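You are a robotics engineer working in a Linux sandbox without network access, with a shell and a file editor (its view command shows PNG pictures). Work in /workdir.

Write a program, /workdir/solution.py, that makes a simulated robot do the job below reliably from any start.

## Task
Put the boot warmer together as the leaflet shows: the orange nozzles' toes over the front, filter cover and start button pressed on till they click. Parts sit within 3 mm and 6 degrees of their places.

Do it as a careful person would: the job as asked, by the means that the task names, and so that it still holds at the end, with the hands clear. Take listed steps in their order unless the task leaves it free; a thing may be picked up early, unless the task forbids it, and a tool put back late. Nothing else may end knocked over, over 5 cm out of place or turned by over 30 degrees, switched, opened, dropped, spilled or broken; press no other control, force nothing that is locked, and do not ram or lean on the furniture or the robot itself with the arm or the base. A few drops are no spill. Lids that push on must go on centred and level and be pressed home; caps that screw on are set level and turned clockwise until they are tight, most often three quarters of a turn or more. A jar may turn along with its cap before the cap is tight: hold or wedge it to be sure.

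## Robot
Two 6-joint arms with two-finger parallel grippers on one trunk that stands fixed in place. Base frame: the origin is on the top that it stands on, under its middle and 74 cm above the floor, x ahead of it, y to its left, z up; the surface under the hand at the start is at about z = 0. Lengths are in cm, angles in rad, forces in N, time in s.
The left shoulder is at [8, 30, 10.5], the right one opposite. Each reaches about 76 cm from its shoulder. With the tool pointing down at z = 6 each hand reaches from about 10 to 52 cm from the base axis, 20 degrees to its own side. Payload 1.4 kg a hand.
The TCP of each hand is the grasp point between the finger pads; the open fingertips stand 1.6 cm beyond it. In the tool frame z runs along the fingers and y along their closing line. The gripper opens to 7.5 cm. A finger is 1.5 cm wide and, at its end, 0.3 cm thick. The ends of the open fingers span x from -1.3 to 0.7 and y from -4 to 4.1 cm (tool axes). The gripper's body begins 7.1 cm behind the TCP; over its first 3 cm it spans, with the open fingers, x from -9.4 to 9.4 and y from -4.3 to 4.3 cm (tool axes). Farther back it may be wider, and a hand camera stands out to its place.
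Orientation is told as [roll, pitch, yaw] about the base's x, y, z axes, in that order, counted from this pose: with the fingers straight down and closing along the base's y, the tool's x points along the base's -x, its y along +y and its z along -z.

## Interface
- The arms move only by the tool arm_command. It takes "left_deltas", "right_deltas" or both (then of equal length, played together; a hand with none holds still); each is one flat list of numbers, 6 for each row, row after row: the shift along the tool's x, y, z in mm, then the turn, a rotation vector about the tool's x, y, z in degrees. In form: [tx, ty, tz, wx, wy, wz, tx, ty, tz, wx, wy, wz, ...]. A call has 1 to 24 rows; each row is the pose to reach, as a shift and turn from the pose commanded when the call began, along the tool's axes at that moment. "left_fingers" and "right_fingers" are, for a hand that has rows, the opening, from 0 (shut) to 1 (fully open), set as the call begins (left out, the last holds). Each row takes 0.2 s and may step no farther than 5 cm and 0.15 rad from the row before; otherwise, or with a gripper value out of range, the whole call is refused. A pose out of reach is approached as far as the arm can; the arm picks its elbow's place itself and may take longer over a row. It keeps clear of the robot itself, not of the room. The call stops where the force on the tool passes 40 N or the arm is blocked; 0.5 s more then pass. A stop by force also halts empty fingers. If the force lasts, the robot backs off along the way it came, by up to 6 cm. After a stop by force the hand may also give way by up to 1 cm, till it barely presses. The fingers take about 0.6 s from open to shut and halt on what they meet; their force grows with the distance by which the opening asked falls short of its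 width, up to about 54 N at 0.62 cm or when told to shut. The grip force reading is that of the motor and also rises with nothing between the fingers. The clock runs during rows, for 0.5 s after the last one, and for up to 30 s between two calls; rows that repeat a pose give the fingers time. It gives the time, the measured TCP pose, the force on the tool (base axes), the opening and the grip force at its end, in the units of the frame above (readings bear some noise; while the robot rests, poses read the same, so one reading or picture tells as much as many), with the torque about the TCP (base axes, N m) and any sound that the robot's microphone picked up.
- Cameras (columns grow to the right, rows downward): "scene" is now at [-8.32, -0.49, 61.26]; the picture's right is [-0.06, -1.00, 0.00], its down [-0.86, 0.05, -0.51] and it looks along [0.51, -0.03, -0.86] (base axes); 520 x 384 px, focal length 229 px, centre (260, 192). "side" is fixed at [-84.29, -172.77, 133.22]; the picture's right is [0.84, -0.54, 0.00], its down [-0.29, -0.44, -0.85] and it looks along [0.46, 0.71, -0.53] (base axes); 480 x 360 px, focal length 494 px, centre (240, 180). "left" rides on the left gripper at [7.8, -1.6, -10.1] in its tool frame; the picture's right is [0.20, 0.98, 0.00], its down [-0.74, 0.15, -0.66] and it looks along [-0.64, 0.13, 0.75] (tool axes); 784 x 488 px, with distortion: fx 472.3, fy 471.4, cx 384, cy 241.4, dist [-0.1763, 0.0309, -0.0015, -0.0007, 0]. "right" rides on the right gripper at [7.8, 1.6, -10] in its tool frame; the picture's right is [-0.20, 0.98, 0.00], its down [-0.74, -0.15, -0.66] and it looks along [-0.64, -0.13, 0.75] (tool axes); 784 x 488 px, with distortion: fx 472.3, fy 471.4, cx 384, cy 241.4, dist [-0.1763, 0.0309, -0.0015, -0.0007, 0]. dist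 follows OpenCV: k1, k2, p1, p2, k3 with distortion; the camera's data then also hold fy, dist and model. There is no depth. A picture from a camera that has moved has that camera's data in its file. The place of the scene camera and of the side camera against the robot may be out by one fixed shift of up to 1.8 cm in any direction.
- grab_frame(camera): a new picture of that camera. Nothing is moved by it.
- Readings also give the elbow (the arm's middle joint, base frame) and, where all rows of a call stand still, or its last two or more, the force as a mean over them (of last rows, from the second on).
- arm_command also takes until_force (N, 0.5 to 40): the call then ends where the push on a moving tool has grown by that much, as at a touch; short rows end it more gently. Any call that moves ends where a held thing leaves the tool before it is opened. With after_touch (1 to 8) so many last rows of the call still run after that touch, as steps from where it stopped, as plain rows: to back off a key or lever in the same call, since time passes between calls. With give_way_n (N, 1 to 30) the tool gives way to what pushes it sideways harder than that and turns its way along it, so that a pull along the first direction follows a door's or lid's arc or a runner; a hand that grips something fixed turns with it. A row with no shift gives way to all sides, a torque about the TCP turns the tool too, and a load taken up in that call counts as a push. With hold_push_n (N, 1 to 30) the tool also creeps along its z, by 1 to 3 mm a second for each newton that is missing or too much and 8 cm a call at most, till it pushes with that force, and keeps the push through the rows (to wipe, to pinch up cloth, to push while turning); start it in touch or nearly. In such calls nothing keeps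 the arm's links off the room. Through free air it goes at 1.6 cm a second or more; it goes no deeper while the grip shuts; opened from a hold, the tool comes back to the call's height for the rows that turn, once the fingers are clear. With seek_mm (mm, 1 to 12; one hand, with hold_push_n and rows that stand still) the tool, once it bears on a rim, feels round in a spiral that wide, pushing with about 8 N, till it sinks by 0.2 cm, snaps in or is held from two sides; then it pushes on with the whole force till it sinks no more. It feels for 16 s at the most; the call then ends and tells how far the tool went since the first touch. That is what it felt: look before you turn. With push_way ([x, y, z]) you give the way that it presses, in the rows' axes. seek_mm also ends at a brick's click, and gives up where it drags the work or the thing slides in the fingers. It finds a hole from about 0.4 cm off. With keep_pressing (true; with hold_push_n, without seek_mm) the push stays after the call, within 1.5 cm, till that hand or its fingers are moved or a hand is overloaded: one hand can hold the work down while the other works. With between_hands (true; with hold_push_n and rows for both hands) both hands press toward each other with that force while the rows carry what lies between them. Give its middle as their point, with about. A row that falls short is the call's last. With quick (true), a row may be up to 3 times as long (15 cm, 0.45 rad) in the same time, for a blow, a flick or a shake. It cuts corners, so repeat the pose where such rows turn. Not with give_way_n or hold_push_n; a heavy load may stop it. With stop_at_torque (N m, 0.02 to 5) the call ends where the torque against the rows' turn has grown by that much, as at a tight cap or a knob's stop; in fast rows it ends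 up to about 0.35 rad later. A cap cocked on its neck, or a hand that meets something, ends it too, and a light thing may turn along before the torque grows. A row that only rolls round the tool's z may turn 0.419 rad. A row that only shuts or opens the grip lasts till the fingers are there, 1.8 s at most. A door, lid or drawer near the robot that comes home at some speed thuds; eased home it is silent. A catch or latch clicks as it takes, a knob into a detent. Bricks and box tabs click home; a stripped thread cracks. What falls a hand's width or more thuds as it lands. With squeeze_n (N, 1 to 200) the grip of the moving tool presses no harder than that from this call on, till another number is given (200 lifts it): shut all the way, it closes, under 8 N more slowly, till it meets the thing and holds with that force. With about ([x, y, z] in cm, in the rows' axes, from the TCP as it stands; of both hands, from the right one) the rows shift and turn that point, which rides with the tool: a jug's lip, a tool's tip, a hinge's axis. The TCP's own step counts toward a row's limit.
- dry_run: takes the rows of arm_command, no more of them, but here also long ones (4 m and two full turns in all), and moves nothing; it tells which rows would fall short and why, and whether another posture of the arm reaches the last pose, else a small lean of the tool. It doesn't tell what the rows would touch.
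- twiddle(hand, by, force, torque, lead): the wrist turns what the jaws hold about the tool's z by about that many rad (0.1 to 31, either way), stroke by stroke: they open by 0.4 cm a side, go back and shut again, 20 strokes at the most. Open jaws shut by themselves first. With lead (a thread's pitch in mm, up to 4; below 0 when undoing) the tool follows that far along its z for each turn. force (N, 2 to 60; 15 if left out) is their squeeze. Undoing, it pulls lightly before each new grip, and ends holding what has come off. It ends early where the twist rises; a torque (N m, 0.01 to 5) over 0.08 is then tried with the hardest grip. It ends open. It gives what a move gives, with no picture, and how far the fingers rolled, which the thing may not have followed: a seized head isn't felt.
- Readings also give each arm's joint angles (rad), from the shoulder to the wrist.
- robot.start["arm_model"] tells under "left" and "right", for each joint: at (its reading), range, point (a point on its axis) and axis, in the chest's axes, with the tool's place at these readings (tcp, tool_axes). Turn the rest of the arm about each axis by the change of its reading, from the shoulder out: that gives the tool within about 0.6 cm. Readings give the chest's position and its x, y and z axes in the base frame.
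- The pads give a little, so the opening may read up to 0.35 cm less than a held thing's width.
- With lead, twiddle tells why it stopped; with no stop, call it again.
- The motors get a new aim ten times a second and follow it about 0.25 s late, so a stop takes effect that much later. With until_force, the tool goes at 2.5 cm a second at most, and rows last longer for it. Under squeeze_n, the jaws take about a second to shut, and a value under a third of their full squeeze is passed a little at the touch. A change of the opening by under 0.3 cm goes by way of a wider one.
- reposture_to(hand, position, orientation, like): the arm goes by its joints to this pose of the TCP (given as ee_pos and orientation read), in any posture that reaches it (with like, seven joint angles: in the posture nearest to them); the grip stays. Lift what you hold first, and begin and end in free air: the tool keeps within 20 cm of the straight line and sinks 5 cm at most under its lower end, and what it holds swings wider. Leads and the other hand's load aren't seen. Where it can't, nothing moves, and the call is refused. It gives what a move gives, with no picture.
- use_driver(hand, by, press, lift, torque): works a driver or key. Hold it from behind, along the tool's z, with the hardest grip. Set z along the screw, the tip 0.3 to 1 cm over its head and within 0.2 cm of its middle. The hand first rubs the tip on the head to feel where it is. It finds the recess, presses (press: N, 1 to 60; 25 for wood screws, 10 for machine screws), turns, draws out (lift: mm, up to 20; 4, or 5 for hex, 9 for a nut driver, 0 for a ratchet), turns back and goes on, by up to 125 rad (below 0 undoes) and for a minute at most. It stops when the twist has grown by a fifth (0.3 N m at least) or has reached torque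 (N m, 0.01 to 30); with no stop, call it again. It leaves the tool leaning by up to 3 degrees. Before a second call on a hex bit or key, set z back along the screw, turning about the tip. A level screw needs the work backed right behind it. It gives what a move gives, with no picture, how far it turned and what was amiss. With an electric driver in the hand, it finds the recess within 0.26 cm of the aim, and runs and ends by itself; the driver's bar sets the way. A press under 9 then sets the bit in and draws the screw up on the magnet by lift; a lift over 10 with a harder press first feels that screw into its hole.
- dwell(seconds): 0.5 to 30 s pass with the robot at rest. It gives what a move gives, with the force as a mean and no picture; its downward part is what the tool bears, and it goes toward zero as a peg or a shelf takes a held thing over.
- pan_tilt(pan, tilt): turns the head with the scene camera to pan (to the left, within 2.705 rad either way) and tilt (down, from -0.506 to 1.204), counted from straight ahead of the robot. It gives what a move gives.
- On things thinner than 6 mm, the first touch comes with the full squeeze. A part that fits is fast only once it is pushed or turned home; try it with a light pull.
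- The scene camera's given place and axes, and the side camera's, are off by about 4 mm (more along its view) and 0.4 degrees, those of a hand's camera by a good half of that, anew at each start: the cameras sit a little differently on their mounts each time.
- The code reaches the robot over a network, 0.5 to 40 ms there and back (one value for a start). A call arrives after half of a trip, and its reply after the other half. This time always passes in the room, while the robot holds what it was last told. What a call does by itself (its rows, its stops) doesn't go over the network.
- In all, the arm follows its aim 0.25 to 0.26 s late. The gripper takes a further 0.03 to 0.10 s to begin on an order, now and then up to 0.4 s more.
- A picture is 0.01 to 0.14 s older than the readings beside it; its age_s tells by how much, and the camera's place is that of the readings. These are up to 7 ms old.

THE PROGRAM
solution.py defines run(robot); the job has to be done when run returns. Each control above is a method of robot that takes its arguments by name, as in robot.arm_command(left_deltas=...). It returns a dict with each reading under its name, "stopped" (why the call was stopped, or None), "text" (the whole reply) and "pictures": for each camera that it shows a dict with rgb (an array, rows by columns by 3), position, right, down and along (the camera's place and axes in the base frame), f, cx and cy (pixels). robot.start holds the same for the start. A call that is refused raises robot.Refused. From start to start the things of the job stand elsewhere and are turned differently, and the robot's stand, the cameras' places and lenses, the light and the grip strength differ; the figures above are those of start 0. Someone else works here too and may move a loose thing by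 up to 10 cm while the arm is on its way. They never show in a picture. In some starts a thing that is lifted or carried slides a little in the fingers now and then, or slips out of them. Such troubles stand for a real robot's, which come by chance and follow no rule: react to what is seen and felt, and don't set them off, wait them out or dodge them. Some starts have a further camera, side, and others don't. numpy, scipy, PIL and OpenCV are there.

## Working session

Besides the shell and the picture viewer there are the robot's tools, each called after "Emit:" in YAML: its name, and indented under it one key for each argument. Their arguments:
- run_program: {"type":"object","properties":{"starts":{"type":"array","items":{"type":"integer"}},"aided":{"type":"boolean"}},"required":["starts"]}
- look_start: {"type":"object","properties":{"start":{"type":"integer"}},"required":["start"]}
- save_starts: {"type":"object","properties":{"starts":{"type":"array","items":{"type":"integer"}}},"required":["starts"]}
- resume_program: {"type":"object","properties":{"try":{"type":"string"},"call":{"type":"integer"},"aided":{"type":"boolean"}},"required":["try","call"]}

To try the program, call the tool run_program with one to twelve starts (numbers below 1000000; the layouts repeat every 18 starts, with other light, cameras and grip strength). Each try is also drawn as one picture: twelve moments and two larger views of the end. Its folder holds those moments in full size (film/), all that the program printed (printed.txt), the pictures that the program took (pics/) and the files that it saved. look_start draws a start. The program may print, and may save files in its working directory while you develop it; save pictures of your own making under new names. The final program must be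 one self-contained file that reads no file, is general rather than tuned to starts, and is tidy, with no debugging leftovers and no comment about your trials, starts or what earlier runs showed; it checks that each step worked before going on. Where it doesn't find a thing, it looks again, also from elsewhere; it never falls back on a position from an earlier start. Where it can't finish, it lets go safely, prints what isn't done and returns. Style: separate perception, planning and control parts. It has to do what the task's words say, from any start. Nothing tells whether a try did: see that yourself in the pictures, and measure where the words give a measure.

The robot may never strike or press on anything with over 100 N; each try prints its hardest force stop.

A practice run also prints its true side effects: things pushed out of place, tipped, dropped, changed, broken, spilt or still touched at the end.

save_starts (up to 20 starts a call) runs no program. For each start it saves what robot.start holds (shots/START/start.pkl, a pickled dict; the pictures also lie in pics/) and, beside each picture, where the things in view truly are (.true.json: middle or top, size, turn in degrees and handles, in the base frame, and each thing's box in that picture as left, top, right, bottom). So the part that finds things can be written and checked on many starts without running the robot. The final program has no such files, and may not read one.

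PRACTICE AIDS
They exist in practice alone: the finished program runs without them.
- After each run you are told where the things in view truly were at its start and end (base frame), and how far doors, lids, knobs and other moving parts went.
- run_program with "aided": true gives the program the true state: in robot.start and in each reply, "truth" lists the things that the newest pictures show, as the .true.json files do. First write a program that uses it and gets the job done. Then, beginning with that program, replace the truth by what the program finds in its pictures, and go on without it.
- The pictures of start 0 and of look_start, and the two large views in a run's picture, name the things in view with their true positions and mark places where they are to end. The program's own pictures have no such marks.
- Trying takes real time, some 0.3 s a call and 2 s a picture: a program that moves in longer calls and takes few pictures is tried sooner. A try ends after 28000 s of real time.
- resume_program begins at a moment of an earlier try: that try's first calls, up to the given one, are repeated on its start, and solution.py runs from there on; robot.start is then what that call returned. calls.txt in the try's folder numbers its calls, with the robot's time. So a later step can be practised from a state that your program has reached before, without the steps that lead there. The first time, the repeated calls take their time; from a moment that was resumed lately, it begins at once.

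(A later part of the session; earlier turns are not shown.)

```bash
cd /workdir; cat src/50_control.py src/60_job.py
```

```text
# ======================================================================================
# Control
# ======================================================================================

class Setback(Exception):
    """Something did not go as planned; the job looks again and goes on from what it finds."""


class Impasse(Exception):
    """The job cannot go on."""


class Arm:
    """Moves one hand to true poses and keeps its estimate up to date."""

    ROWS_PER_CALL, LONGEST_ROW, WIDEST_ROW = 24, 3.5, 0.12
    STIFFNESS = np.array([80.0, 80.0, 80.0, 10.0, 10.0, 10.0])  # of the joints, in N m per rad
    PARKED = np.array([-0.45, -0.6, 1.8, 0.5, np.pi / 2, 0.0])
    SQUEEZE = 40

    def __init__(self, robot, hand, planner):
        self.robot, self.hand, self.planner, self.name = robot, hand, planner, hand.name
        self.aim = hand.read_pose

    def run(self, aims, opening=None):
        """Runs rows given as poses of the kind that the motors read."""
        options = {"squeeze_n": self.SQUEEZE} if opening == 0 else {}
        if opening is not None:
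            options[self.name + "_fingers"] = float(np.clip(opening / FULL_OPENING, 0, 1))
        for first in range(0, len(aims), self.ROWS_PER_CALL):
            chunk = np.array(aims[first:first + self.ROWS_PER_CALL])
            rows = to_twist(inverse(self.aim) @ chunk) * np.repeat([10, 1 / DEG], 3)
            reply = self.robot.arm_command(**{self.name + "_deltas": rows.ravel().tolist()}, **options)
            narrowed = self.hand.opening - reply[self.name + "_opening"]
            self.hand.update(self.hand.pose_in(reply))
            self.hand.opening = reply[self.name + "_opening"]
            self.planner.world.hear(self.hand, str(reply.get("heard")))
            self.aim = self.hand.read_pose if reply["stopped"] or "out of reach" in reply["text"] else chunk[-1]
            dbg.moved(self, reply, len(chunk), options)  #dbg
            if reply["stopped"]:
                raise Setback(f"the {self.name} arm was {reply['stopped']}")
            if self.hand.held and opening is None and narrowed > 0.8:
                raise Setback(f"the {self.hand.held.kind.name} has slipped in the fingers")

    def rows_to(self, aim, step):
        change = to_twist(inverse(self.aim) @ aim)
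        count = int(max(norm(change[:3]) / step, norm(change[3:]) / (0.05 * step))) + 1
        return list(between(self.aim, aim, np.arange(1, count + 1) / count))

    def joints_for(self, goal):
        q = self.hand.joints(goal)
        if self.hand.kinematics.slack(q) < -0.02:
            raise Setback(f"the {self.name} arm cannot reach that far")
        return q

    def expect(self, goal, tolerance):
        """Makes sure that the tool has got near a true pose."""
        if norm(goal[:3, 3] - self.hand.pose()[:3, 3]) > tolerance:
            self.relax()
            raise Setback(f"the {self.name} arm was held up")

    def glide(self, goal, step=1.2, tolerance=1.5):
        """Moves the tool straight to a true pose, allowing for how the arm trails its aim now."""
        rows = self.rows_to(self.hand.kinematics.tool(self.joints_for(goal)) @ inverse(self.hand.read_pose) @ self.aim, step)
        self.run(rows + rows[-1:])
        self.expect(goal, tolerance)

    def settle(self, goal, tolerance, point=np.zeros(3), tries=3):
        """Repeats a move until the joints' friction has left a point of the tool within the tolerance."""
        for _ in range(tries):
            now = self.hand.pose()
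            distance = norm((carry(goal, point) - carry(now, point)) * [1, 1, 0.5])
            if distance < tolerance and norm(to_twist(inverse(now) @ goal)[3:]) < 0.8 * DEG + tolerance / 10:
                break
            self.glide(goal)
            if self.strained():
                self.relax()
                raise Setback(f"the {self.name} arm has met something")

    def travel(self, goal, opening=None):
        """Follows a free path to joint angles, the slower the tighter it is."""
        self.hand.opening = opening or self.hand.opening
        corners = self.planner.path(self.hand, goal)
        if corners is None:
            raise Setback(f"the {self.name} arm finds no free path")
        q = np.vstack([self.planner.segment(*pair, step=0.25) for pair in zip(corners, corners[1:])])
        tools = self.hand.kinematics.tool(q)
        steps = np.repeat(np.clip(self.planner.clearance_now(self.hand, q[::6]), 0.8, self.LONGEST_ROW), 6)[1:len(q)]
        changes = to_twist(inverse(tools[:-1]) @ tools[1:])
        progress = np.cumsum(np.maximum(norm(changes[:, :3]), norm(changes[:, 3:]) * self.LONGEST_ROW / self.WIDEST_ROW) / steps)
        marks = np.linspace(0, progress[-1], int(progress[-1]) + 2)[1:]
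        rows = list(tools[1:][np.minimum(np.searchsorted(progress, marks), len(progress) - 1)])
        self.run(self.rows_to(rows[0], 2.4) + rows[1:] + rows[-1:], opening)
        self.expect(self.hand.links(goal)[3], 2.5)

    def rise(self):
        """First move, before anything is known: up and back from the table."""
        start, origin = self.hand.read_pose, self.hand.kinematics.origin
        outward = unit((start[:3, 3] - origin) * [1, 1, 0])
        self.run(self.rows_to(shift(z=2.5) @ start, 1.5))
        high = shift(*origin[:2], 26) @ shift(*33 * outward) @ hand_pose(np.arctan2(*outward[1::-1]), 40 * DEG)
        self.run(self.rows_to(high, 2.0))

    def back_off(self):
        """Leaves a tight spot on a straight line."""
        if self.planner.clearance_now(self.hand, self.hand.q[None])[0] < 1.0:
            goal = self.planner.way_out(self.hand)
            if goal is not None:
                self.relax()
                self.glide(goal, 0.8)

    def park(self):
        if norm(self.hand.q - self.PARKED) > 0.15:
            self.back_off()
            self.travel(self.PARKED)

    def grip(self, opening):
        self.run([self.aim] * 3, opening)

    def strained(self):
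        """Whether the tool trails its aim by more than friction and weight account for."""
        lag = to_twist(inverse(self.aim) @ self.hand.read_pose)
        return norm(lag[:3]) > 1.1 or norm(lag[3:]) > 2.2 * DEG

    def relax(self):
        """Takes the aim back to where the tool is, if it pushes on something."""
        if self.strained():
            self.run(self.rows_to(self.hand.read_pose, 1.0))

    def push(self, force, point):
        """Sets the soft joints to press a point of the tool straight down with that force."""
        kinematics = self.hand.kinematics
        heights = carry(kinematics.tool(self.hand.q + 1e-4 * np.eye(7, 6)), point[None])[:, 0, 2]
        levers = (heights[:6] - heights[6]) / 1e-4 / 100
        rows = self.rows_to(kinematics.tool(self.hand.q - force * levers / self.STIFFNESS), 0.6)
        self.run(rows + rows[-1:])


class Job:
    """Puts the parts together, one move a round; each round begins with a check of the whole scene."""

    MOST_ROUNDS, MOST_VIEWS, MOST_TRIES = 70, 16, 6
    UNSEEN_HEIGHT = 8.5

    def __init__(self, robot):
        self.robot = robot
        self.world = World(robot.start)
        self.planner = Planner(self.world)
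        self.arms = {hand: Arm(robot, hand, self.planner) for hand in self.world.hands}
        self.steps = leaflet_steps()
        self.slots = [slot for step in self.steps for slot in step]
        self.transfer = None   # the move of the part that a hand holds
        self.attempts = []     # hand, body and grasp (None for a press) of what was tried and has not worked
        self.uncalibrated, self.sought = list(self.world.hands), None
        dbg.start(self)  #dbg

    def aversion(self, hand, body, grasp):
        """Extra cost of what resembles a failed attempt."""
        failed = [tried for by, what, tried in self.attempts if by is hand and what is body and (tried is None) == (grasp is None)]
        return sum(0.7 + (grasp is not None and np.allclose(tried.tool, grasp.tool, atol=0.25)) for tried in failed)

    # Looking

    def look(self, camera, subject=None):
        """Takes a picture and refines what it shows; also tells whether that includes the subject."""
        reply = self.robot.grab_frame(camera=camera.name)
        dbg.frame(reply)  #dbg
        sight = self.world.sight(camera, reply["pictures"][camera.name])
        seen = self.world.refresh(sight, subject)
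        dbg.looked(self, sight)  #dbg
        if subject and subject.lost:
            self.world.discover(sight)
        return sight, seen

    def visit(self, target, distance, subject=None):
        """Looks at a point with the nearer free hand that can; returns its sight, or None."""
        hands = [hand for hand in self.world.hands if not hand.held]
        for hand in sorted(hands, key=lambda hand: norm(target - hand.kinematics.origin)):
            if not self.world.other(hand).held:
                self.arms[self.world.other(hand)].park()
            q = self.planner.viewpoint(hand, target, distance, subject, margin=6.0)
            if q is not None:
                self.arms[hand].travel(q, FULL_OPENING)
                return self.look(hand.camera, subject)[0]
        return None

    def search(self, overview, finds):
        """Looks from elsewhere for what is missing: where it last was, then wherever it may be hidden."""
        chances = SearchMap(self.world, overview)
        chances.note(finds)
        doubted = [body for kind in KINDS for body in self.world.adrift(kind)]
        for _ in range(self.MOST_VIEWS):
            if not self.world.missing():
                break
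            doubted = [body for body in doubted if body.lost]
            subject = doubted.pop() if doubted else None
            sight = self.visit(subject.middle() if subject else chances.best_spot(), 34, subject)
            if sight is not None:
                finds = self.world.discover(sight)
                chances.rule_out(sight)
                chances.note([(0.8 * merit, point) for merit, point in finds])
                dbg.found(self)  #dbg

    def calibrate(self, arm):
        """Learns an arm's errors from a few views of the base."""
        for distance, side, tilt in ((34, 0, 30), (26, 45, 20), (26, -45, 40)):
            q = self.planner.viewpoint(arm.hand, self.world.base.middle(), distance, self.world.base, side * DEG, tilt * DEG, 5.0)
            if q is not None:
                arm.travel(q)
                sight, _ = self.look(arm.hand.camera)
                self.world.see_robot(sight)
                self.world.discover(sight)
        arm.park()

    def sits(self, body, slot, above=0.0):
        aside, height, angle = self.planner.misfit(body, slot)
        dbg.log(f"  misfit {body.kind.name} {aside:.2f} {height:.2f} {angle / DEG:.1f}") if aside < 3 and (above or aside > 0.2 or abs(height) > 0.3 or angle > 2 * DEG) else None  #dbg
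        return not body.lost and aside < 0.45 and height < 0.5 + above and angle < 4 * DEG

    def check_slots(self):
        """Finds out which slots are filled; a part that seems not to sit gets a closer look."""
        for slot in reversed(self.slots):
            body = slot.part
            if body in self.world.on_base() and not self.sits(body, slot):
                body.pin(self.world.base, slot.seat)
                if not any(above.below is slot and above.part for above in self.slots):
                    self.visit(body.middle(), 22, body)
            slot.part = next((other for other in self.world.on_base() if other.kind is slot.kind and self.sits(other, slot)), None)
            if slot.part and not slot.part.seated:
                slot.part.pin(self.world.base, slot.seat)
            if body and body is not slot.part:
                body.seated = body.latched = False
                raise Setback(f"the {slot.kind.name} is not in its place")

    def check_grip(self):
        """Finds out whether the part that was being carried is still in the fingers."""
        arm, body = self.arms[self.transfer.hand], self.transfer.body
        arm.grip(0)
        if arm.hand.opening < 1.0:
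            print(f"The {body.kind.name} has fallen.")
            body.set_down(shift(*body.middle()[:2]) @ body.kind.rests()[0], 3.0, 30)
            body.lost = True
            arm.hand.held = self.transfer = None

    def review(self):
        """Gets the empty hands out of the way and brings all that is known up to date."""
        if self.transfer:
            self.check_grip()
        for arm in self.arms.values():
            arm.back_off() if arm.hand.held else arm.park()
        sight, _ = self.look(self.world.scene_camera)
        if not self.world.bodies:
            self.world.see_robot(sight)
        finds = self.world.discover(sight)
        dbg.found(self)  #dbg
        try:
            self.planner.floor = self.UNSEEN_HEIGHT if self.world.missing() else 0.0
            while self.uncalibrated and BASE not in self.world.missing() and not self.transfer:
                self.calibrate(self.arms[self.uncalibrated.pop()])
            if self.world.missing() and self.world.missing() != self.sought:
                self.search(sight, finds)
                self.world.discover(sight, caution=0.0)
        finally:
            self.planner.floor = 0.0
        self.sought = self.world.missing()
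        if BASE in self.sought or self.uncalibrated and not self.transfer:
            self.sought = None
            raise Setback("the base was not to be seen")
        self.check_slots()
        for arm in self.arms.values():
            if not arm.hand.held:
                arm.park()

    # Handling

    def pick(self, transfer):
        """Takes hold of a part and lifts it."""
        arm, hand, body, grasp = self.arms[transfer.hand], transfer.hand, transfer.body, transfer.grasp
        planned = transfer.pick_pose()
        arm.travel(arm.joints_for(planned @ shift(z=-STANDOFF)), grasp.wide)
        for back in (2.5, 0.0):
            body.loosen(0.05 * body.slack())
            if not self.look(hand.camera, body)[1] and body.lost:
                if self.aversion(hand, body, grasp) > 2:
                    hand.doubt()
                    self.uncalibrated.append(hand)
                raise Setback(f"the {body.kind.name} is not where it was")
            if norm(to_twist(inverse(planned) @ transfer.pick_pose()) * np.repeat([1, 8], 3)) > 2.0:
                raise Setback(f"the {body.kind.name} has moved")
            arm.glide(transfer.pick_pose() @ shift(z=-back))
        arm.settle(transfer.pick_pose(), 0.13)
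        arm.expect(transfer.pick_pose(), 0.7)
        slip = to_twist(inverse(hand.pose()) @ transfer.pick_pose()) * [1, 0, 1, 0, 1, 0]
        arm.grip(0)
        if not -0.5 < hand.opening - grasp.width < 0.3:
            arm.grip(grasp.wide)
            body.loosen(body.slack())
            raise Setback(f"the fingers did not close on the {body.kind.name} as they should")
        local = from_twist(slip) @ inverse(grasp.tool)
        body.attach(hand, local, reframe(spreads((0.3, 0.1, 0.3), (1.5, 3, 1.5)), inverse(local)))
        body.seated = body.latched = False
        hand.held, self.transfer = body, transfer
        for slot in self.slots:
            slot.part = None if slot.part is body else slot.part
        arm.glide(shift(z=LIFT) @ hand.pose())

    def let_go(self, transfer):
        self.arms[transfer.hand].grip(transfer.grasp.loose)
        transfer.hand.held = self.transfer = None

    def withdraw(self, transfer):
        """Draws the open fingers back from a part and looks at it."""
        transfer.body.loosen(0.05 * transfer.body.slack())
        self.arms[transfer.hand].glide(transfer.hand.pose() @ shift(z=-STANDOFF))
        return self.look(transfer.hand.camera, transfer.body)[1]

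    def set_down(self, transfer):
        """Puts the held part on the table."""
        arm, hand, body = self.arms[transfer.hand], transfer.hand, transfer.body
        arm.travel(arm.joints_for(shift(z=LIFT) @ transfer.goal @ inverse(body.local)))
        self.look(hand.camera, body)
        for height in (1.0, 0.3, -0.15):
            arm.glide(shift(z=height) @ transfer.goal @ inverse(body.local), 0.6)
        self.let_go(transfer)
        body.set_down(transfer.goal, 0.4, 3)
        self.withdraw(transfer)

    def watch(self, transfer, cameras):
        """Measures how the held part stands to the base."""
        transfer.body.loosen(0.1 * transfer.body.slack())
        self.world.base.loosen(self.world.base.sliding(0.05, 0.2))
        for camera in cameras:
            self.look(camera, transfer.body if camera is transfer.hand.camera else None)
        if transfer.body.lost or self.world.base.lost:
            raise Setback(f"the {(transfer.body if transfer.body.lost else self.world.base).kind.name} is not where it should be")

    def second_camera(self, transfer):
        """Brings the free hand to where it sees the held part from the side; else the head's camera has to do."""
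        hand = self.world.other(transfer.hand)
        q = self.planner.cross_view(hand, transfer.body)
        if q is None:
            return self.world.scene_camera
        self.arms[hand].travel(q, FULL_OPENING)
        return hand.camera

    def insert(self, transfer):
        """Lines the held part up with its slot and lowers it; where it catches, lifts it and tries again."""
        arm, hand, body, slot = self.arms[transfer.hand], transfer.hand, transfer.body, transfer.slot
        facing = turn("z", yaw_of(inverse(self.planner.seat(slot)) @ transfer.goal))

        def tool_at(height):
            return shift(z=height) @ self.planner.seat(slot) @ facing @ inverse(body.local)

        def sinks_to(height):
            for _ in range(2):
                arm.glide(tool_at(height), 0.35, tolerance=3.0)
                if self.planner.misfit(body, slot)[1] < height + 0.4:
                    return True
            return False

        hover, cameras = slot.depth + slot.hurdle + HOVER, [hand.camera]
        arm.travel(arm.joints_for(tool_at(hover)))
        for attempt in range(self.MOST_TRIES):
            if len(cameras) == 1 and (slot.clicks or attempt):
                cameras.append(self.second_camera(transfer))
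            self.watch(transfer, cameras)
            self.check_room(transfer, tool_at(hover if attempt == 0 else slot.depth + 1), tool_at(slot.drop + 0.6))
            if attempt == 0:
                arm.settle(tool_at(hover - 1), 0.5, tries=2)
            arm.glide(tool_at(slot.depth + 0.5))
            self.watch(transfer, cameras)
            arm.settle(tool_at(slot.depth + 0.4), 0.15, body.local[:3, 3])
            if sinks_to(slot.depth - 0.75):
                if slot.depth - 0.75 > slot.drop:
                    sinks_to(slot.drop - 0.1)
                self.watch(transfer, cameras)
                if self.sits(body, slot, slot.drop + 0.3):
                    return
            arm.relax()
            arm.settle(shift(z=slot.depth + 1 - self.planner.misfit(body, slot)[1]) @ hand.pose(), 0.25, tries=2)
        raise Setback(f"the {body.kind.name} does not go in")

    def check_room(self, transfer, start, end):
        """Makes sure that the hand is where it was meant to be and has a free way between two poses."""
        hand = transfer.hand
        q = np.array([self.arms[hand].joints_for(tool) for tool in between(start, end, np.linspace(0, 1, 4))])
        if norm(start[:3, 3] - hand.pose()[:3, 3]) > 3.0 or self.planner.clearance(hand, q, hand.opening).min() < -0.1:
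            raise Setback(f"the {transfer.body.kind.name} or its place has shifted")

    def put_in(self, transfer):
        """Puts the held part into its slot and checks that it stays there."""
        body, slot = transfer.body, transfer.slot
        self.insert(transfer)
        self.let_go(transfer)
        body.pin(self.world.base, slot.seat)
        slot.part = body
        self.world.base.loosen(self.world.base.sliding(0.2, 0.7))
        self.withdraw(transfer)
        if not self.sits(body, slot):
            raise Setback(f"the {body.kind.name} seems not to have stayed in its place")

    def press(self, body, hand, tool):
        """Presses a part home with the shut fingers, harder and harder until it clicks."""
        arm = self.arms[hand]
        self.attempts.append((hand, body, None))
        arm.travel(arm.joints_for(shift(z=LIFT) @ body.pose() @ tool), FULL_OPENING)
        before = body.middle()
        if not self.look(hand.camera, body)[1] and body.lost or norm(body.middle() - before) > 1.5:
            raise Setback(f"the {body.kind.name} is not where it was")
        arm.grip(0)
        arm.glide(shift(z=0.8) @ body.pose() @ tool)
        arm.settle(shift(z=0.6) @ body.pose() @ tool, 0.2, FINGER_TIP[1])
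        arm.glide(shift(z=-0.3) @ body.pose() @ tool, 0.35)
        for force in range(8, 33, 6):
            if not body.latched:
                arm.push(force, FINGER_TIP[1])
        arm.relax()
        arm.glide(shift(z=LIFT) @ hand.pose())
        self.world.base.loosen(self.world.base.sliding(0.2, 0.7))
        if not body.latched:
            raise Setback(f"the {body.kind.name} has not clicked")

    # Deciding

    def open_slots(self):
        """What is left of the first step that is not done."""
        return next(filter(None, ([slot for slot in step if not slot.done] for step in self.steps)), [])

    def choose(self, slots, loose):
        """The next move toward filling the slots with loose parts; what lies astray on the base is taken first."""
        strays = [body for body in loose if body.parent is self.world.base]
        if strays:
            loose = [max(strays, key=lambda body: body.middle()[2])]
        slots = [slot for slot in slots if any(body.kind is slot.kind for body in loose)]
        if slots:
            slot = self.planner.hardest_slot(slots, loose)
            loose = [body for body in loose if body.kind is slot.kind]
            transfer = self.planner.transfer(loose, slot, self.aversion)
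        elif strays:
            transfer = self.planner.detour(loose[0], grasps_of(loose[0].kind, 1.4), None, self.aversion)
        else:
            raise Impasse("a part is not to be found")
        if transfer is None or not np.isfinite(transfer.cost):
            transfer = next(filter(None, (self.planner.make_room(body, self.aversion) for body in loose)), None)
        if transfer is None:
            raise Impasse(f"there is no way to take the {loose[0].kind.name} to its place")
        return transfer

    def advance(self, slots):
        """Makes one move toward finishing the slots."""
        unlatched = [slot for slot in slots if slot.part]
        if self.transfer:
            hand, body = self.transfer.hand, self.transfer.body
            hopeful = not body.lost and self.aversion(hand, body, self.transfer.grasp) < 2
            transfer = self.planner.onward(self.transfer, [slot for slot in slots if hopeful and not slot.part])
            if transfer is None:
                raise Impasse(f"there is no place for the {body.kind.name}")
        elif unlatched:
            body = unlatched[0].part
            presses = sum(what is body and grasp is None for _, what, grasp in self.attempts)
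            if presses % 3 < 2 and (plan := self.planner.press_pose(body, self.aversion)):
                return self.press(body, *plan)
            self.attempts.append((None, body, None))
            transfer = self.choose(unlatched[:1], [body])
        else:
            seated = [slot.part for slot in self.slots]
            transfer = self.choose(slots, [body for body in self.world.bodies
                                           if body.kind.grips and body.located and body not in seated])
        dbg.transfer(transfer)  #dbg
        self.attempts.append((transfer.hand, transfer.body, transfer.grasp))
        if not self.transfer:
            self.pick(transfer)
        self.transfer = transfer
        self.put_in(transfer) if transfer.slot else self.set_down(transfer)
        self.attempts.pop()

    def assemble(self):
        for arm in self.arms.values():
            arm.rise()
        self.go_on()

    def go_on(self):
        for _ in range(self.MOST_ROUNDS):
            dbg.checkpoint(self)  #dbg
            try:
                self.review()
                if not self.open_slots() and not self.transfer:
                    return
                self.advance(self.open_slots())
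            except (Setback, self.robot.Refused) as setback:
                print(f"Setback: {setback}.")
                dbg.log("SETBACK", setback)  #dbg
        raise Impasse("there were too many setbacks")

    def finish(self):
        """Sets down what is still held, takes the hands away and tells what is not done."""
        for _ in range(3):
            try:
                if self.transfer and (transfer := self.planner.onward(self.transfer, [])):
                    self.set_down(transfer)
                for arm in self.arms.values():
                    if not arm.hand.held:
                        arm.park()
                break
            except (Setback, self.robot.Refused) as setback:
                print(f"Setback: {setback}.")
        left = [slot.kind.name for slot in self.slots if not slot.done]
        print("Not done: " + ", ".join(left) + "." if left else "The boot warmer is put together.")


def run(robot):
    if dbg.experiment(robot, globals()): return  #dbg
    job = Job(robot)
    try:
        job.assemble()
    except (Impasse, Setback, robot.Refused) as reason:
        print(f"Cannot go on: {reason}.")
    finally:
        job.finish()
```

```bash
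cd /workdir; sed -n 1,420p src/30_perception.py
```

```text
# ======================================================================================
# Perception
# ======================================================================================

def spreads(shifts, degrees):
    """Covariance of a twist from the standard deviations of its shifts and turns."""
    return np.diag(np.r_[np.broadcast_to(shifts, 3), np.broadcast_to(degrees, 3) * DEG] ** 2)


def reframe(covariance, frame):
    """Covariance of a twist in a frame, as that of the same twist in the frame's parent."""
    return adjoint(frame) @ covariance @ adjoint(frame).T


class Picture:
    """A camera's picture with its lens; points are given in the camera's frame."""

    GAMMA = 1.4  # blur is even in this power of the pixel values, so edges lie where they seem to

    def __init__(self, data):
        self.rgb = data["rgb"].astype(np.float32)
        self.size = np.array(self.rgb.shape[1::-1])
        self.focal = np.array([data["f"], data.get("fy", data["f"])])
        self.centre = np.array([data["cx"], data["cy"]])
        self.lens = np.array(data.get("dist", np.zeros(5)))
        axes = np.array([data["right"], data["down"], data["along"]]).T
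        self.stated_pose = pose(Rotation.from_matrix(axes).as_matrix(), data["position"])
        self.smooth = cv2.GaussianBlur((self.rgb / 255) ** self.GAMMA, (0, 0), 0.7)
        self.edge_maps = {}

    def project(self, points):
        """Pixels of points; those behind or far beside the camera fall outside the picture."""
        depth = np.maximum(points[..., 2], 1e-3)
        x, y = points[..., 0] / depth, points[..., 1] / depth
        if self.lens.any():
            k1, k2, p1, p2, k3 = self.lens
            r = np.minimum(x * x + y * y, 2.0)
            gain = 1 + r * (k1 + r * (k2 + r * k3))
            x, y = x * gain + 2 * p1 * x * y + p2 * (r + 2 * x * x), y * gain + 2 * p2 * x * y + p1 * (r + 2 * y * y)
        return np.stack([x, y], -1) * self.focal + self.centre

    def trace(self, points, steps):
        """Pixels of edge samples, the edges' normals there and the samples' lengths in pixels."""
        pixels = self.project(points)
        along = (self.project(points + 0.05 * steps) - pixels) / 0.05
        return pixels, unit(along)[..., ::-1] * [-1, 1], norm(along)

    def contains(self, pixels, border=3):
        return ((pixels > border) & (pixels < self.size - 1 - border)).all(-1)

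    def cells(self, pixels):
        """Row and column indices of pixels, kept within the picture."""
        whole = np.clip(pixels + 0.5, 0, self.size - 1).astype(int)
        return whole[..., 1], whole[..., 0]

    def edge_map(self, blur):
        """How clearly an edge runs through each pixel, for eight directions of its normal."""
        if not self.edge_maps:
            image = cv2.GaussianBlur(np.log(self.rgb + 40), (0, 0), 1.1)
            dx, dy = cv2.Sobel(image, -1, 1, 0, scale=1 / 8), cv2.Sobel(image, -1, 0, 1, scale=1 / 8)
            channel = np.argmax(dx * dx + dy * dy, 2)[..., None]
            dx, dy = np.take_along_axis(dx, channel, 2), np.take_along_axis(dy, channel, 2)
            power = dx * dx + dy * dy + 1e-12
            angles = np.arange(8, dtype=np.float32) * np.pi / 8
            aligned = (dx * np.cos(angles) + dy * np.sin(angles)) ** 2 / power
            aligned = aligned * aligned * aligned
            sharp = aligned * aligned * power / (power + 0.02 ** 2)
            self.edge_maps[0] = sharp - 0.7 * sharp.mean(2, keepdims=True)
        if blur not in self.edge_maps:
            self.edge_maps[blur] = cv2.GaussianBlur(self.edge_maps[0], (0, 0), blur) * max(blur, 1.5)
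        return self.edge_maps[blur]

    def edginess(self, pixels, normals, blur):
        direction = np.round(np.arctan2(normals[..., 1], normals[..., 0]) * 8 / np.pi).astype(int) % 8
        return self.edge_map(blur)[(*self.cells(pixels), direction)] * self.contains(pixels, 0)

    def nearest_edges(self, pixels, normals, shades, sigma):
        """Offset along each normal to the likeliest edge, and that edge's contrast."""
        reach = np.ceil(2.5 * sigma + 1)
        offsets = np.arange(-reach - 1.5, reach + 1.6, 0.5)
        lines = pixels[:, None] + normals[:, None] * offsets[:, None]
        profile = 0
        for aside in (-1.5, 0, 1.5):
            grid = (lines + aside * normals[:, None, ::-1] * [1, -1]).astype(np.float32)
            profile = profile + cv2.remap(self.smooth, grid, None, cv2.INTER_LINEAR, borderMode=cv2.BORDER_REPLICATE) / 3
        change = profile[:, 2:] - profile[:, :-2]
        slope = norm(change)
        before, here, after = slope[:, :-2], slope[:, 1:-1], slope[:, 2:]
        peak = (here > before) & (here >= after) & (change[:, 1:-1].sum(2) * shades[:, None] >= 0)
        places = offsets[2:-2] + 0.25 * (before - after) / np.minimum(before - 2 * here + after, -1e-9) * peak
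        logs = np.log(profile ** (1 / self.GAMMA) * 255 + 40)
        contrast = norm(logs[:, 3:-1] - logs[:, 1:-3]) / np.sqrt(3) * peak
        best = np.arange(len(pixels)), np.argmax(edge_weight(places, contrast, sigma), 1)
        return places[best], contrast[best]


def edge_weight(offset, contrast, sigma):
    clear = contrast ** 2 / (contrast ** 2 + 0.02 ** 2) * np.sqrt(np.minimum(contrast / 0.12, 1))
    return clear * np.exp(-0.5 * (offset / sigma) ** 2)


class Filter:
    """Error-state Kalman filter; each owner of a block of the state applies its own corrections."""

    def __init__(self):
        self.covariance = np.zeros((0, 0))
        self.owners = []

    def __len__(self):
        return len(self.covariance)

    def enrol(self, owner, size):
        block = slice(len(self), len(self) + size)
        self.covariance = np.pad(self.covariance, (0, size))
        self.owners.append((owner, block))
        return block

    def stir(self, block, noise, keep=1.0):
        """Keeps that share of a block's error and adds fresh noise to it."""
        self.covariance[block] *= keep
        self.covariance[:, block] *= keep
        self.covariance[block, block] += noise

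    def sensitivity(self, thing, observer):
        """How the thing's pose as the observer has it (a twist in its own frame) follows the state."""
        return adjoint(inverse(thing.pose())) @ (thing.jacobian() - observer.jacobian())

    def uncertainty(self, thing, observer):
        sensitivity = self.sensitivity(thing, observer)
        return sensitivity @ self.covariance @ sensitivity.T

    def fuse(self, thing, observer, match, floor):
        """Takes in a match of the thing in the observer's picture, trusting it no more than the floor."""
        soften = np.linalg.inv(np.eye(6) + match.information @ floor)
        information, pull = soften @ match.information, soften @ match.pull
        applied = np.zeros(len(self))
        for _ in range(3):
            sensitivity = self.sensitivity(thing, observer)
            gap = to_twist(inverse(thing.pose()) @ observer.pose() @ match.pose) + sensitivity @ applied
            link = self.covariance @ sensitivity.T
            gain = link @ np.linalg.inv(np.eye(6) + information @ sensitivity @ link)
            step = gain @ (information @ gap + pull) - applied
            for owner, block in self.owners:
                owner.correct(step[block])
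            applied += step
        self.covariance -= gain @ information @ link.T
        self.covariance = (self.covariance + self.covariance.T) / 2


class Hand:
    """Where an arm truly is: its readings, corrected by its estimated errors."""

    OFFSET, SAG, STAND, PLAY = (slice(6 * i, 6 * i + 6) for i in range(4))
    PLAY_NOISE = np.diag(np.array([0.13, 0.13, 0.16, 0.22, 0.28, 0.22]) * DEG) ** 2

    def __init__(self, name, start, estimator):
        self.name, self.estimator = name, estimator
        self.kinematics = Kinematics(start["arm_model"][name], np.array(start["chest position"]))
        self.errors = np.zeros(24)
        self.errors[self.SAG] = np.array([0, 0.07, 0.15, 0.45, 1.0, 0]) * DEG
        self.block = estimator.enrol(self, 24)
        self.read_pose = self.pose_in(start)
        self.q = self.kinematics.joints(self.read_pose)
        self.opening, self.held = FULL_OPENING, None
        estimator.stir(self.block, self.first_covariance())
        self.camera = HandCamera(self, inverse(self.read_pose) @ Picture(start["pictures"][name]).stated_pose)

    def first_covariance(self):
        """The joints may be far out, but together they leave the fingertips near their readings."""
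        sigmas = np.r_[np.full(6, 3.0 * DEG), np.array([0, 0.05, 0.1, 0.3, 0.8, 0]) * DEG,
                       np.full(3, 1.5), np.full(3, 0.7 * DEG), np.sqrt(np.diag(self.PLAY_NOISE))]
        covariance = np.diag(sigmas ** 2)
        x, y, _ = self.kinematics.origin
        for azimuth, distance in itertools.product((-0.8, 0.0, 0.8), (25, 42)):
            spot = shift(x + distance * np.cos(azimuth), y + distance * np.sin(azimuth), 8)
            rates = self.rates(self.kinematics.joints(spot @ hand_pose(azimuth, 0.3)))
            rates = (adjoint(inverse(spot)) @ rates)[:3]
            link = covariance @ rates.T
            covariance -= link @ np.linalg.solve(rates @ link + 2.5 ** 2 * np.eye(3), link.T)
        return covariance

    def doubt(self):
        """Opens the estimate of its errors to revision."""
        self.estimator.stir(self.block, 0.15 * self.first_covariance())

    def pose_in(self, reading):
        rotation = Rotation.from_euler("xyz", reading[self.name + "_orientation"]).as_matrix()
        return pose(rotation @ FINGERS_DOWN, reading[self.name + "_ee_pos"])

    def update(self, read_pose):
        """Takes a new reading; the farther the arm has moved, the more its play has changed."""
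        q = self.kinematics.joints(read_pose)
        travel = np.abs(q - self.q).max()
        if travel > 0.003:
            keep = 0.85 * np.exp(-travel / 0.4)
            self.errors[self.PLAY] *= keep
            self.estimator.stir(slice(self.block.stop - 6, self.block.stop), (1 - keep ** 2) * self.PLAY_NOISE, keep)
        self.read_pose, self.q = read_pose, q

    def bend(self, q, errors):
        return errors[..., self.OFFSET] + errors[..., self.PLAY] + errors[..., self.SAG] * self.kinematics.gravity_torque(q)

    def stand(self, errors):
        return shift(*self.kinematics.origin) @ from_twist(errors[..., self.STAND]) @ shift(*-self.kinematics.origin)

    def links(self, q, errors=None):
        """True frames of the links at these joint readings; the error of the stand spares the upper arm."""
        errors = self.errors if errors is None else errors
        upper, *others = self.kinematics.links(q + self.bend(q, errors))
        return [upper] + [self.stand(errors) @ link for link in others]

    def joints(self, tool):
        """Joint readings at which the tool truly has these poses."""
        true = self.kinematics.joints(inverse(self.stand(self.errors)) @ tool)
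        return true - self.bend(true - self.bend(true, self.errors), self.errors)

    def pose(self):
        return self.links(self.q)[3]

    def rates(self, q):
        changed = self.links(q, self.errors + 1e-5 * np.eye(24))[3]
        return to_twist(changed @ inverse(self.links(q)[3])).T / 1e-5

    def jacobian(self):
        jacobian = np.zeros((6, len(self.estimator)))
        jacobian[:, self.block] = self.rates(self.q)
        return jacobian

    def correct(self, step):
        self.errors += step

    def balls(self, q):
        """Centres of the balls that cover the arm and its camera, and their radii."""
        links = self.links(q)
        centres = [carry(link, balls[:, :3]) for link, balls in zip(links, LINK_BALLS)]
        centres.append(carry(links[3], self.camera.local[None, :3, 3]))
        return np.concatenate(centres, -2), np.r_[np.vstack(LINK_BALLS)[:, 3], CAMERA_RADIUS]

    def fist(self, q):
        """Centre and radius of a ball that covers the fingers."""
        return carry(self.links(q)[3], np.array([[-1.5, 0, -3.0]])), np.array([5.5])

    def column(self):
        """Balls that cover the arm's fixed column."""
        x, y, _ = self.kinematics.origin
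        return balls_along((x, y, 1.5), (x, y, 7), 4.0)

    def foot(self):
        """Balls that cover the room which the robot keeps free round the column and its plate."""
        x, y, _ = self.kinematics.origin
        return np.vstack([self.column(), balls_along((x, y - 8, 3), (x, y + 8, 3), 4.0)])

    def fingers(self):
        return [Finger(self, side) for side in FINGERS]


class Frame:
    """Something with an uncertain pose in its parent (in the room, if it has none)."""

    def __init__(self, estimator):
        self.estimator, self.block = estimator, estimator.enrol(self, 6)
        self.parent, self.local = None, np.eye(4)

    def attach(self, parent, local, covariance):
        self.parent, self.local = parent, local
        self.estimator.stir(self.block, covariance, keep=0.0)

    def loosen(self, covariance):
        self.estimator.stir(self.block, covariance)

    def pose(self):
        return self.local if self.parent is None else self.parent.pose() @ self.local

    def jacobian(self):
        jacobian = np.zeros((6, len(self.estimator))) if self.parent is None else self.parent.jacobian()
        jacobian[:, self.block] += adjoint(self.pose())
        return jacobian

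    def correct(self, step):
        self.local = self.local @ from_twist(step)


class HandCamera(Frame):
    def __init__(self, hand, mount):
        super().__init__(hand.estimator)
        self.name, self.mount = hand.name, mount
        self.attach(hand, mount, spreads(0.2, 0.25))

    def take(self, picture):
        self.parent.update(picture.stated_pose @ inverse(self.mount))


class SceneCamera(Frame):
    """The head's camera: off by a fixed shift in the room and by a twist on its mount."""

    def __init__(self, estimator):
        super().__init__(estimator)
        self.name, self.stated = "scene", np.eye(4)
        self.attach(Frame(estimator), np.eye(4), spreads((0.35, 0.35, 0.6), 0.4))
        self.parent.loosen(spreads(0.8, 0.0))

    def take(self, picture):
        self.local = picture.stated_pose @ inverse(self.stated) @ self.local
        self.stated = picture.stated_pose


class Finger:
    """A finger in view, which tells how the hand's camera sits."""

    def __init__(self, hand, side):
        self.hand, self.shape, self.local = hand, FINGERS[side], shift(y=side * hand.opening / 2)

    def pose(self):
        return self.hand.pose() @ self.local

    def jacobian(self):
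        return self.hand.jacobian()


class Plate(Frame):
    """The plate under an arm: a landmark that ties what the cameras see to the robot's own frame."""

    def __init__(self, hand):
        super().__init__(hand.estimator)
        self.shape = PLATE
        self.attach(None, shift(*hand.kinematics.origin[:2]), spreads(0.1, 0.3))


class Body(Frame):
    """A thing on the table, in a hand or in its place on the base."""

    def __init__(self, kind, estimator):
        super().__init__(estimator)
        self.kind, self.shape = kind, kind.shape
        self.lost = self.seated = self.latched = False

    @property
    def located(self):
        """Whether neither it nor the base that carries it is lost."""
        return not self.lost and not (isinstance(self.parent, Body) and self.parent.lost)

    def set_down(self, placed, distance, degrees):
        """Puts it on the table, uncertain by that much along the table."""
        self.attach(None, placed, spreads(0.02, 0.15))
        self.loosen(self.sliding(distance, degrees))
        self.lost = self.seated = self.latched = False

    def pin(self, base, seat):
        """Takes it to sit on a seat in the base's frame, where it has little play but to turn."""
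        yaw = yaw_of(inverse(base.pose() @ seat) @ self.pose())
        keyed = self.kind.symmetry == 2
        self.attach(base, seat @ turn("z", np.pi * np.round(yaw / np.pi) if keyed else yaw),
                    spreads((0.05, 0.05, 0.06), (0.2, 0.2, 0.4 if keyed else 4)))
        self.lost, self.seated = False, True

    def sliding(self, distance, degrees):
        """Covariance of a slide along the table."""
        return reframe(spreads((distance, distance, 0), (0, 0, degrees)), pose(self.pose()[:3, :3].T))

    def slack(self):
        """Covariance of how it may move unseen: in the fingers, on the base or along the table."""
        if isinstance(self.parent, Hand):
            return reframe(spreads((0.5, 0.05, 0.5), (0.5, 6, 0.5)), inverse(self.local))
        if self.parent is not None or lean_of(self.pose()) > 0.1:
            return reframe(spreads(0.5, 5), shift(*self.shape.middle))
        return self.sliding(1.0, min(8, 50 / self.shape.radius))

    def middle(self):
        return carry(self.pose(), self.shape.middle)


@dataclass
class Match:
    """A shape fitted to a picture's edges."""
    pose: np.ndarray         # in the camera's frame
    information: np.ndarray  # what the edges tell of a twist of that pose
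    pull: np.ndarray         # the information times the twist that the edges alone ask for
    support: float           # share of the outline in view that lies on edges
    shown: float             # share of the outline that is in view


class Sight:
    """A picture together with what may hide things in it."""

    def __init__(self, picture, camera, world):
        self.picture, self.camera, self.world = picture, camera, world
        self.random = np.random.default_rng(0)
        self.robot_depth = self.draw_robot()
        self.colours = None

    def draw_robot(self):
        """Depth image of the robot, but for the gripper that carries this camera."""
        balls = [POLE_BALLS]
        for hand in self.world.hands:
            balls.append(hand.column())
            if hand.camera is not self.camera:
                balls.append(np.column_stack(hand.balls(hand.q)))
        balls = np.vstack(balls)
        centres = carry(inverse(self.camera.pose()), balls[:, :3])
        depth = np.full(self.picture.size[::-1], np.inf, np.float32)
        for centre, radius in sorted(zip(centres, balls[:, 3] + 0.5), key=lambda ball: -ball[0][2]):
            if centre[2] > 1.2 * radius:
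                corners = self.picture.project(rounded(centre[None], radius))
                cv2.fillConvexPoly(depth, cv2.convexHull(np.clip(corners, -4000, 4000).astype(np.int32)), centre[2])
        return depth

    def screens(self, thing):
        """Shapes that may hide the thing, each with the camera's pose in its frame and a margin."""
        eye = self.camera.pose()
        screens = [(body.shape, inverse(body.pose()) @ eye, -0.1) for body in self.world.bodies
                   if body is not thing and body.located and (thing is None or body.parent is not thing)]
        for hand in self.world.hands:
            own = hand.camera is self.camera
            margin = 0.2 if thing is not None and thing is hand.held else 0.3 if own else 0.6
            screens += [(finger.shape, inverse(finger.pose()) @ eye, margin) for finger in hand.fingers()
                        if not (isinstance(thing, Finger) and thing.shape is finger.shape and own)]
        return screens
```

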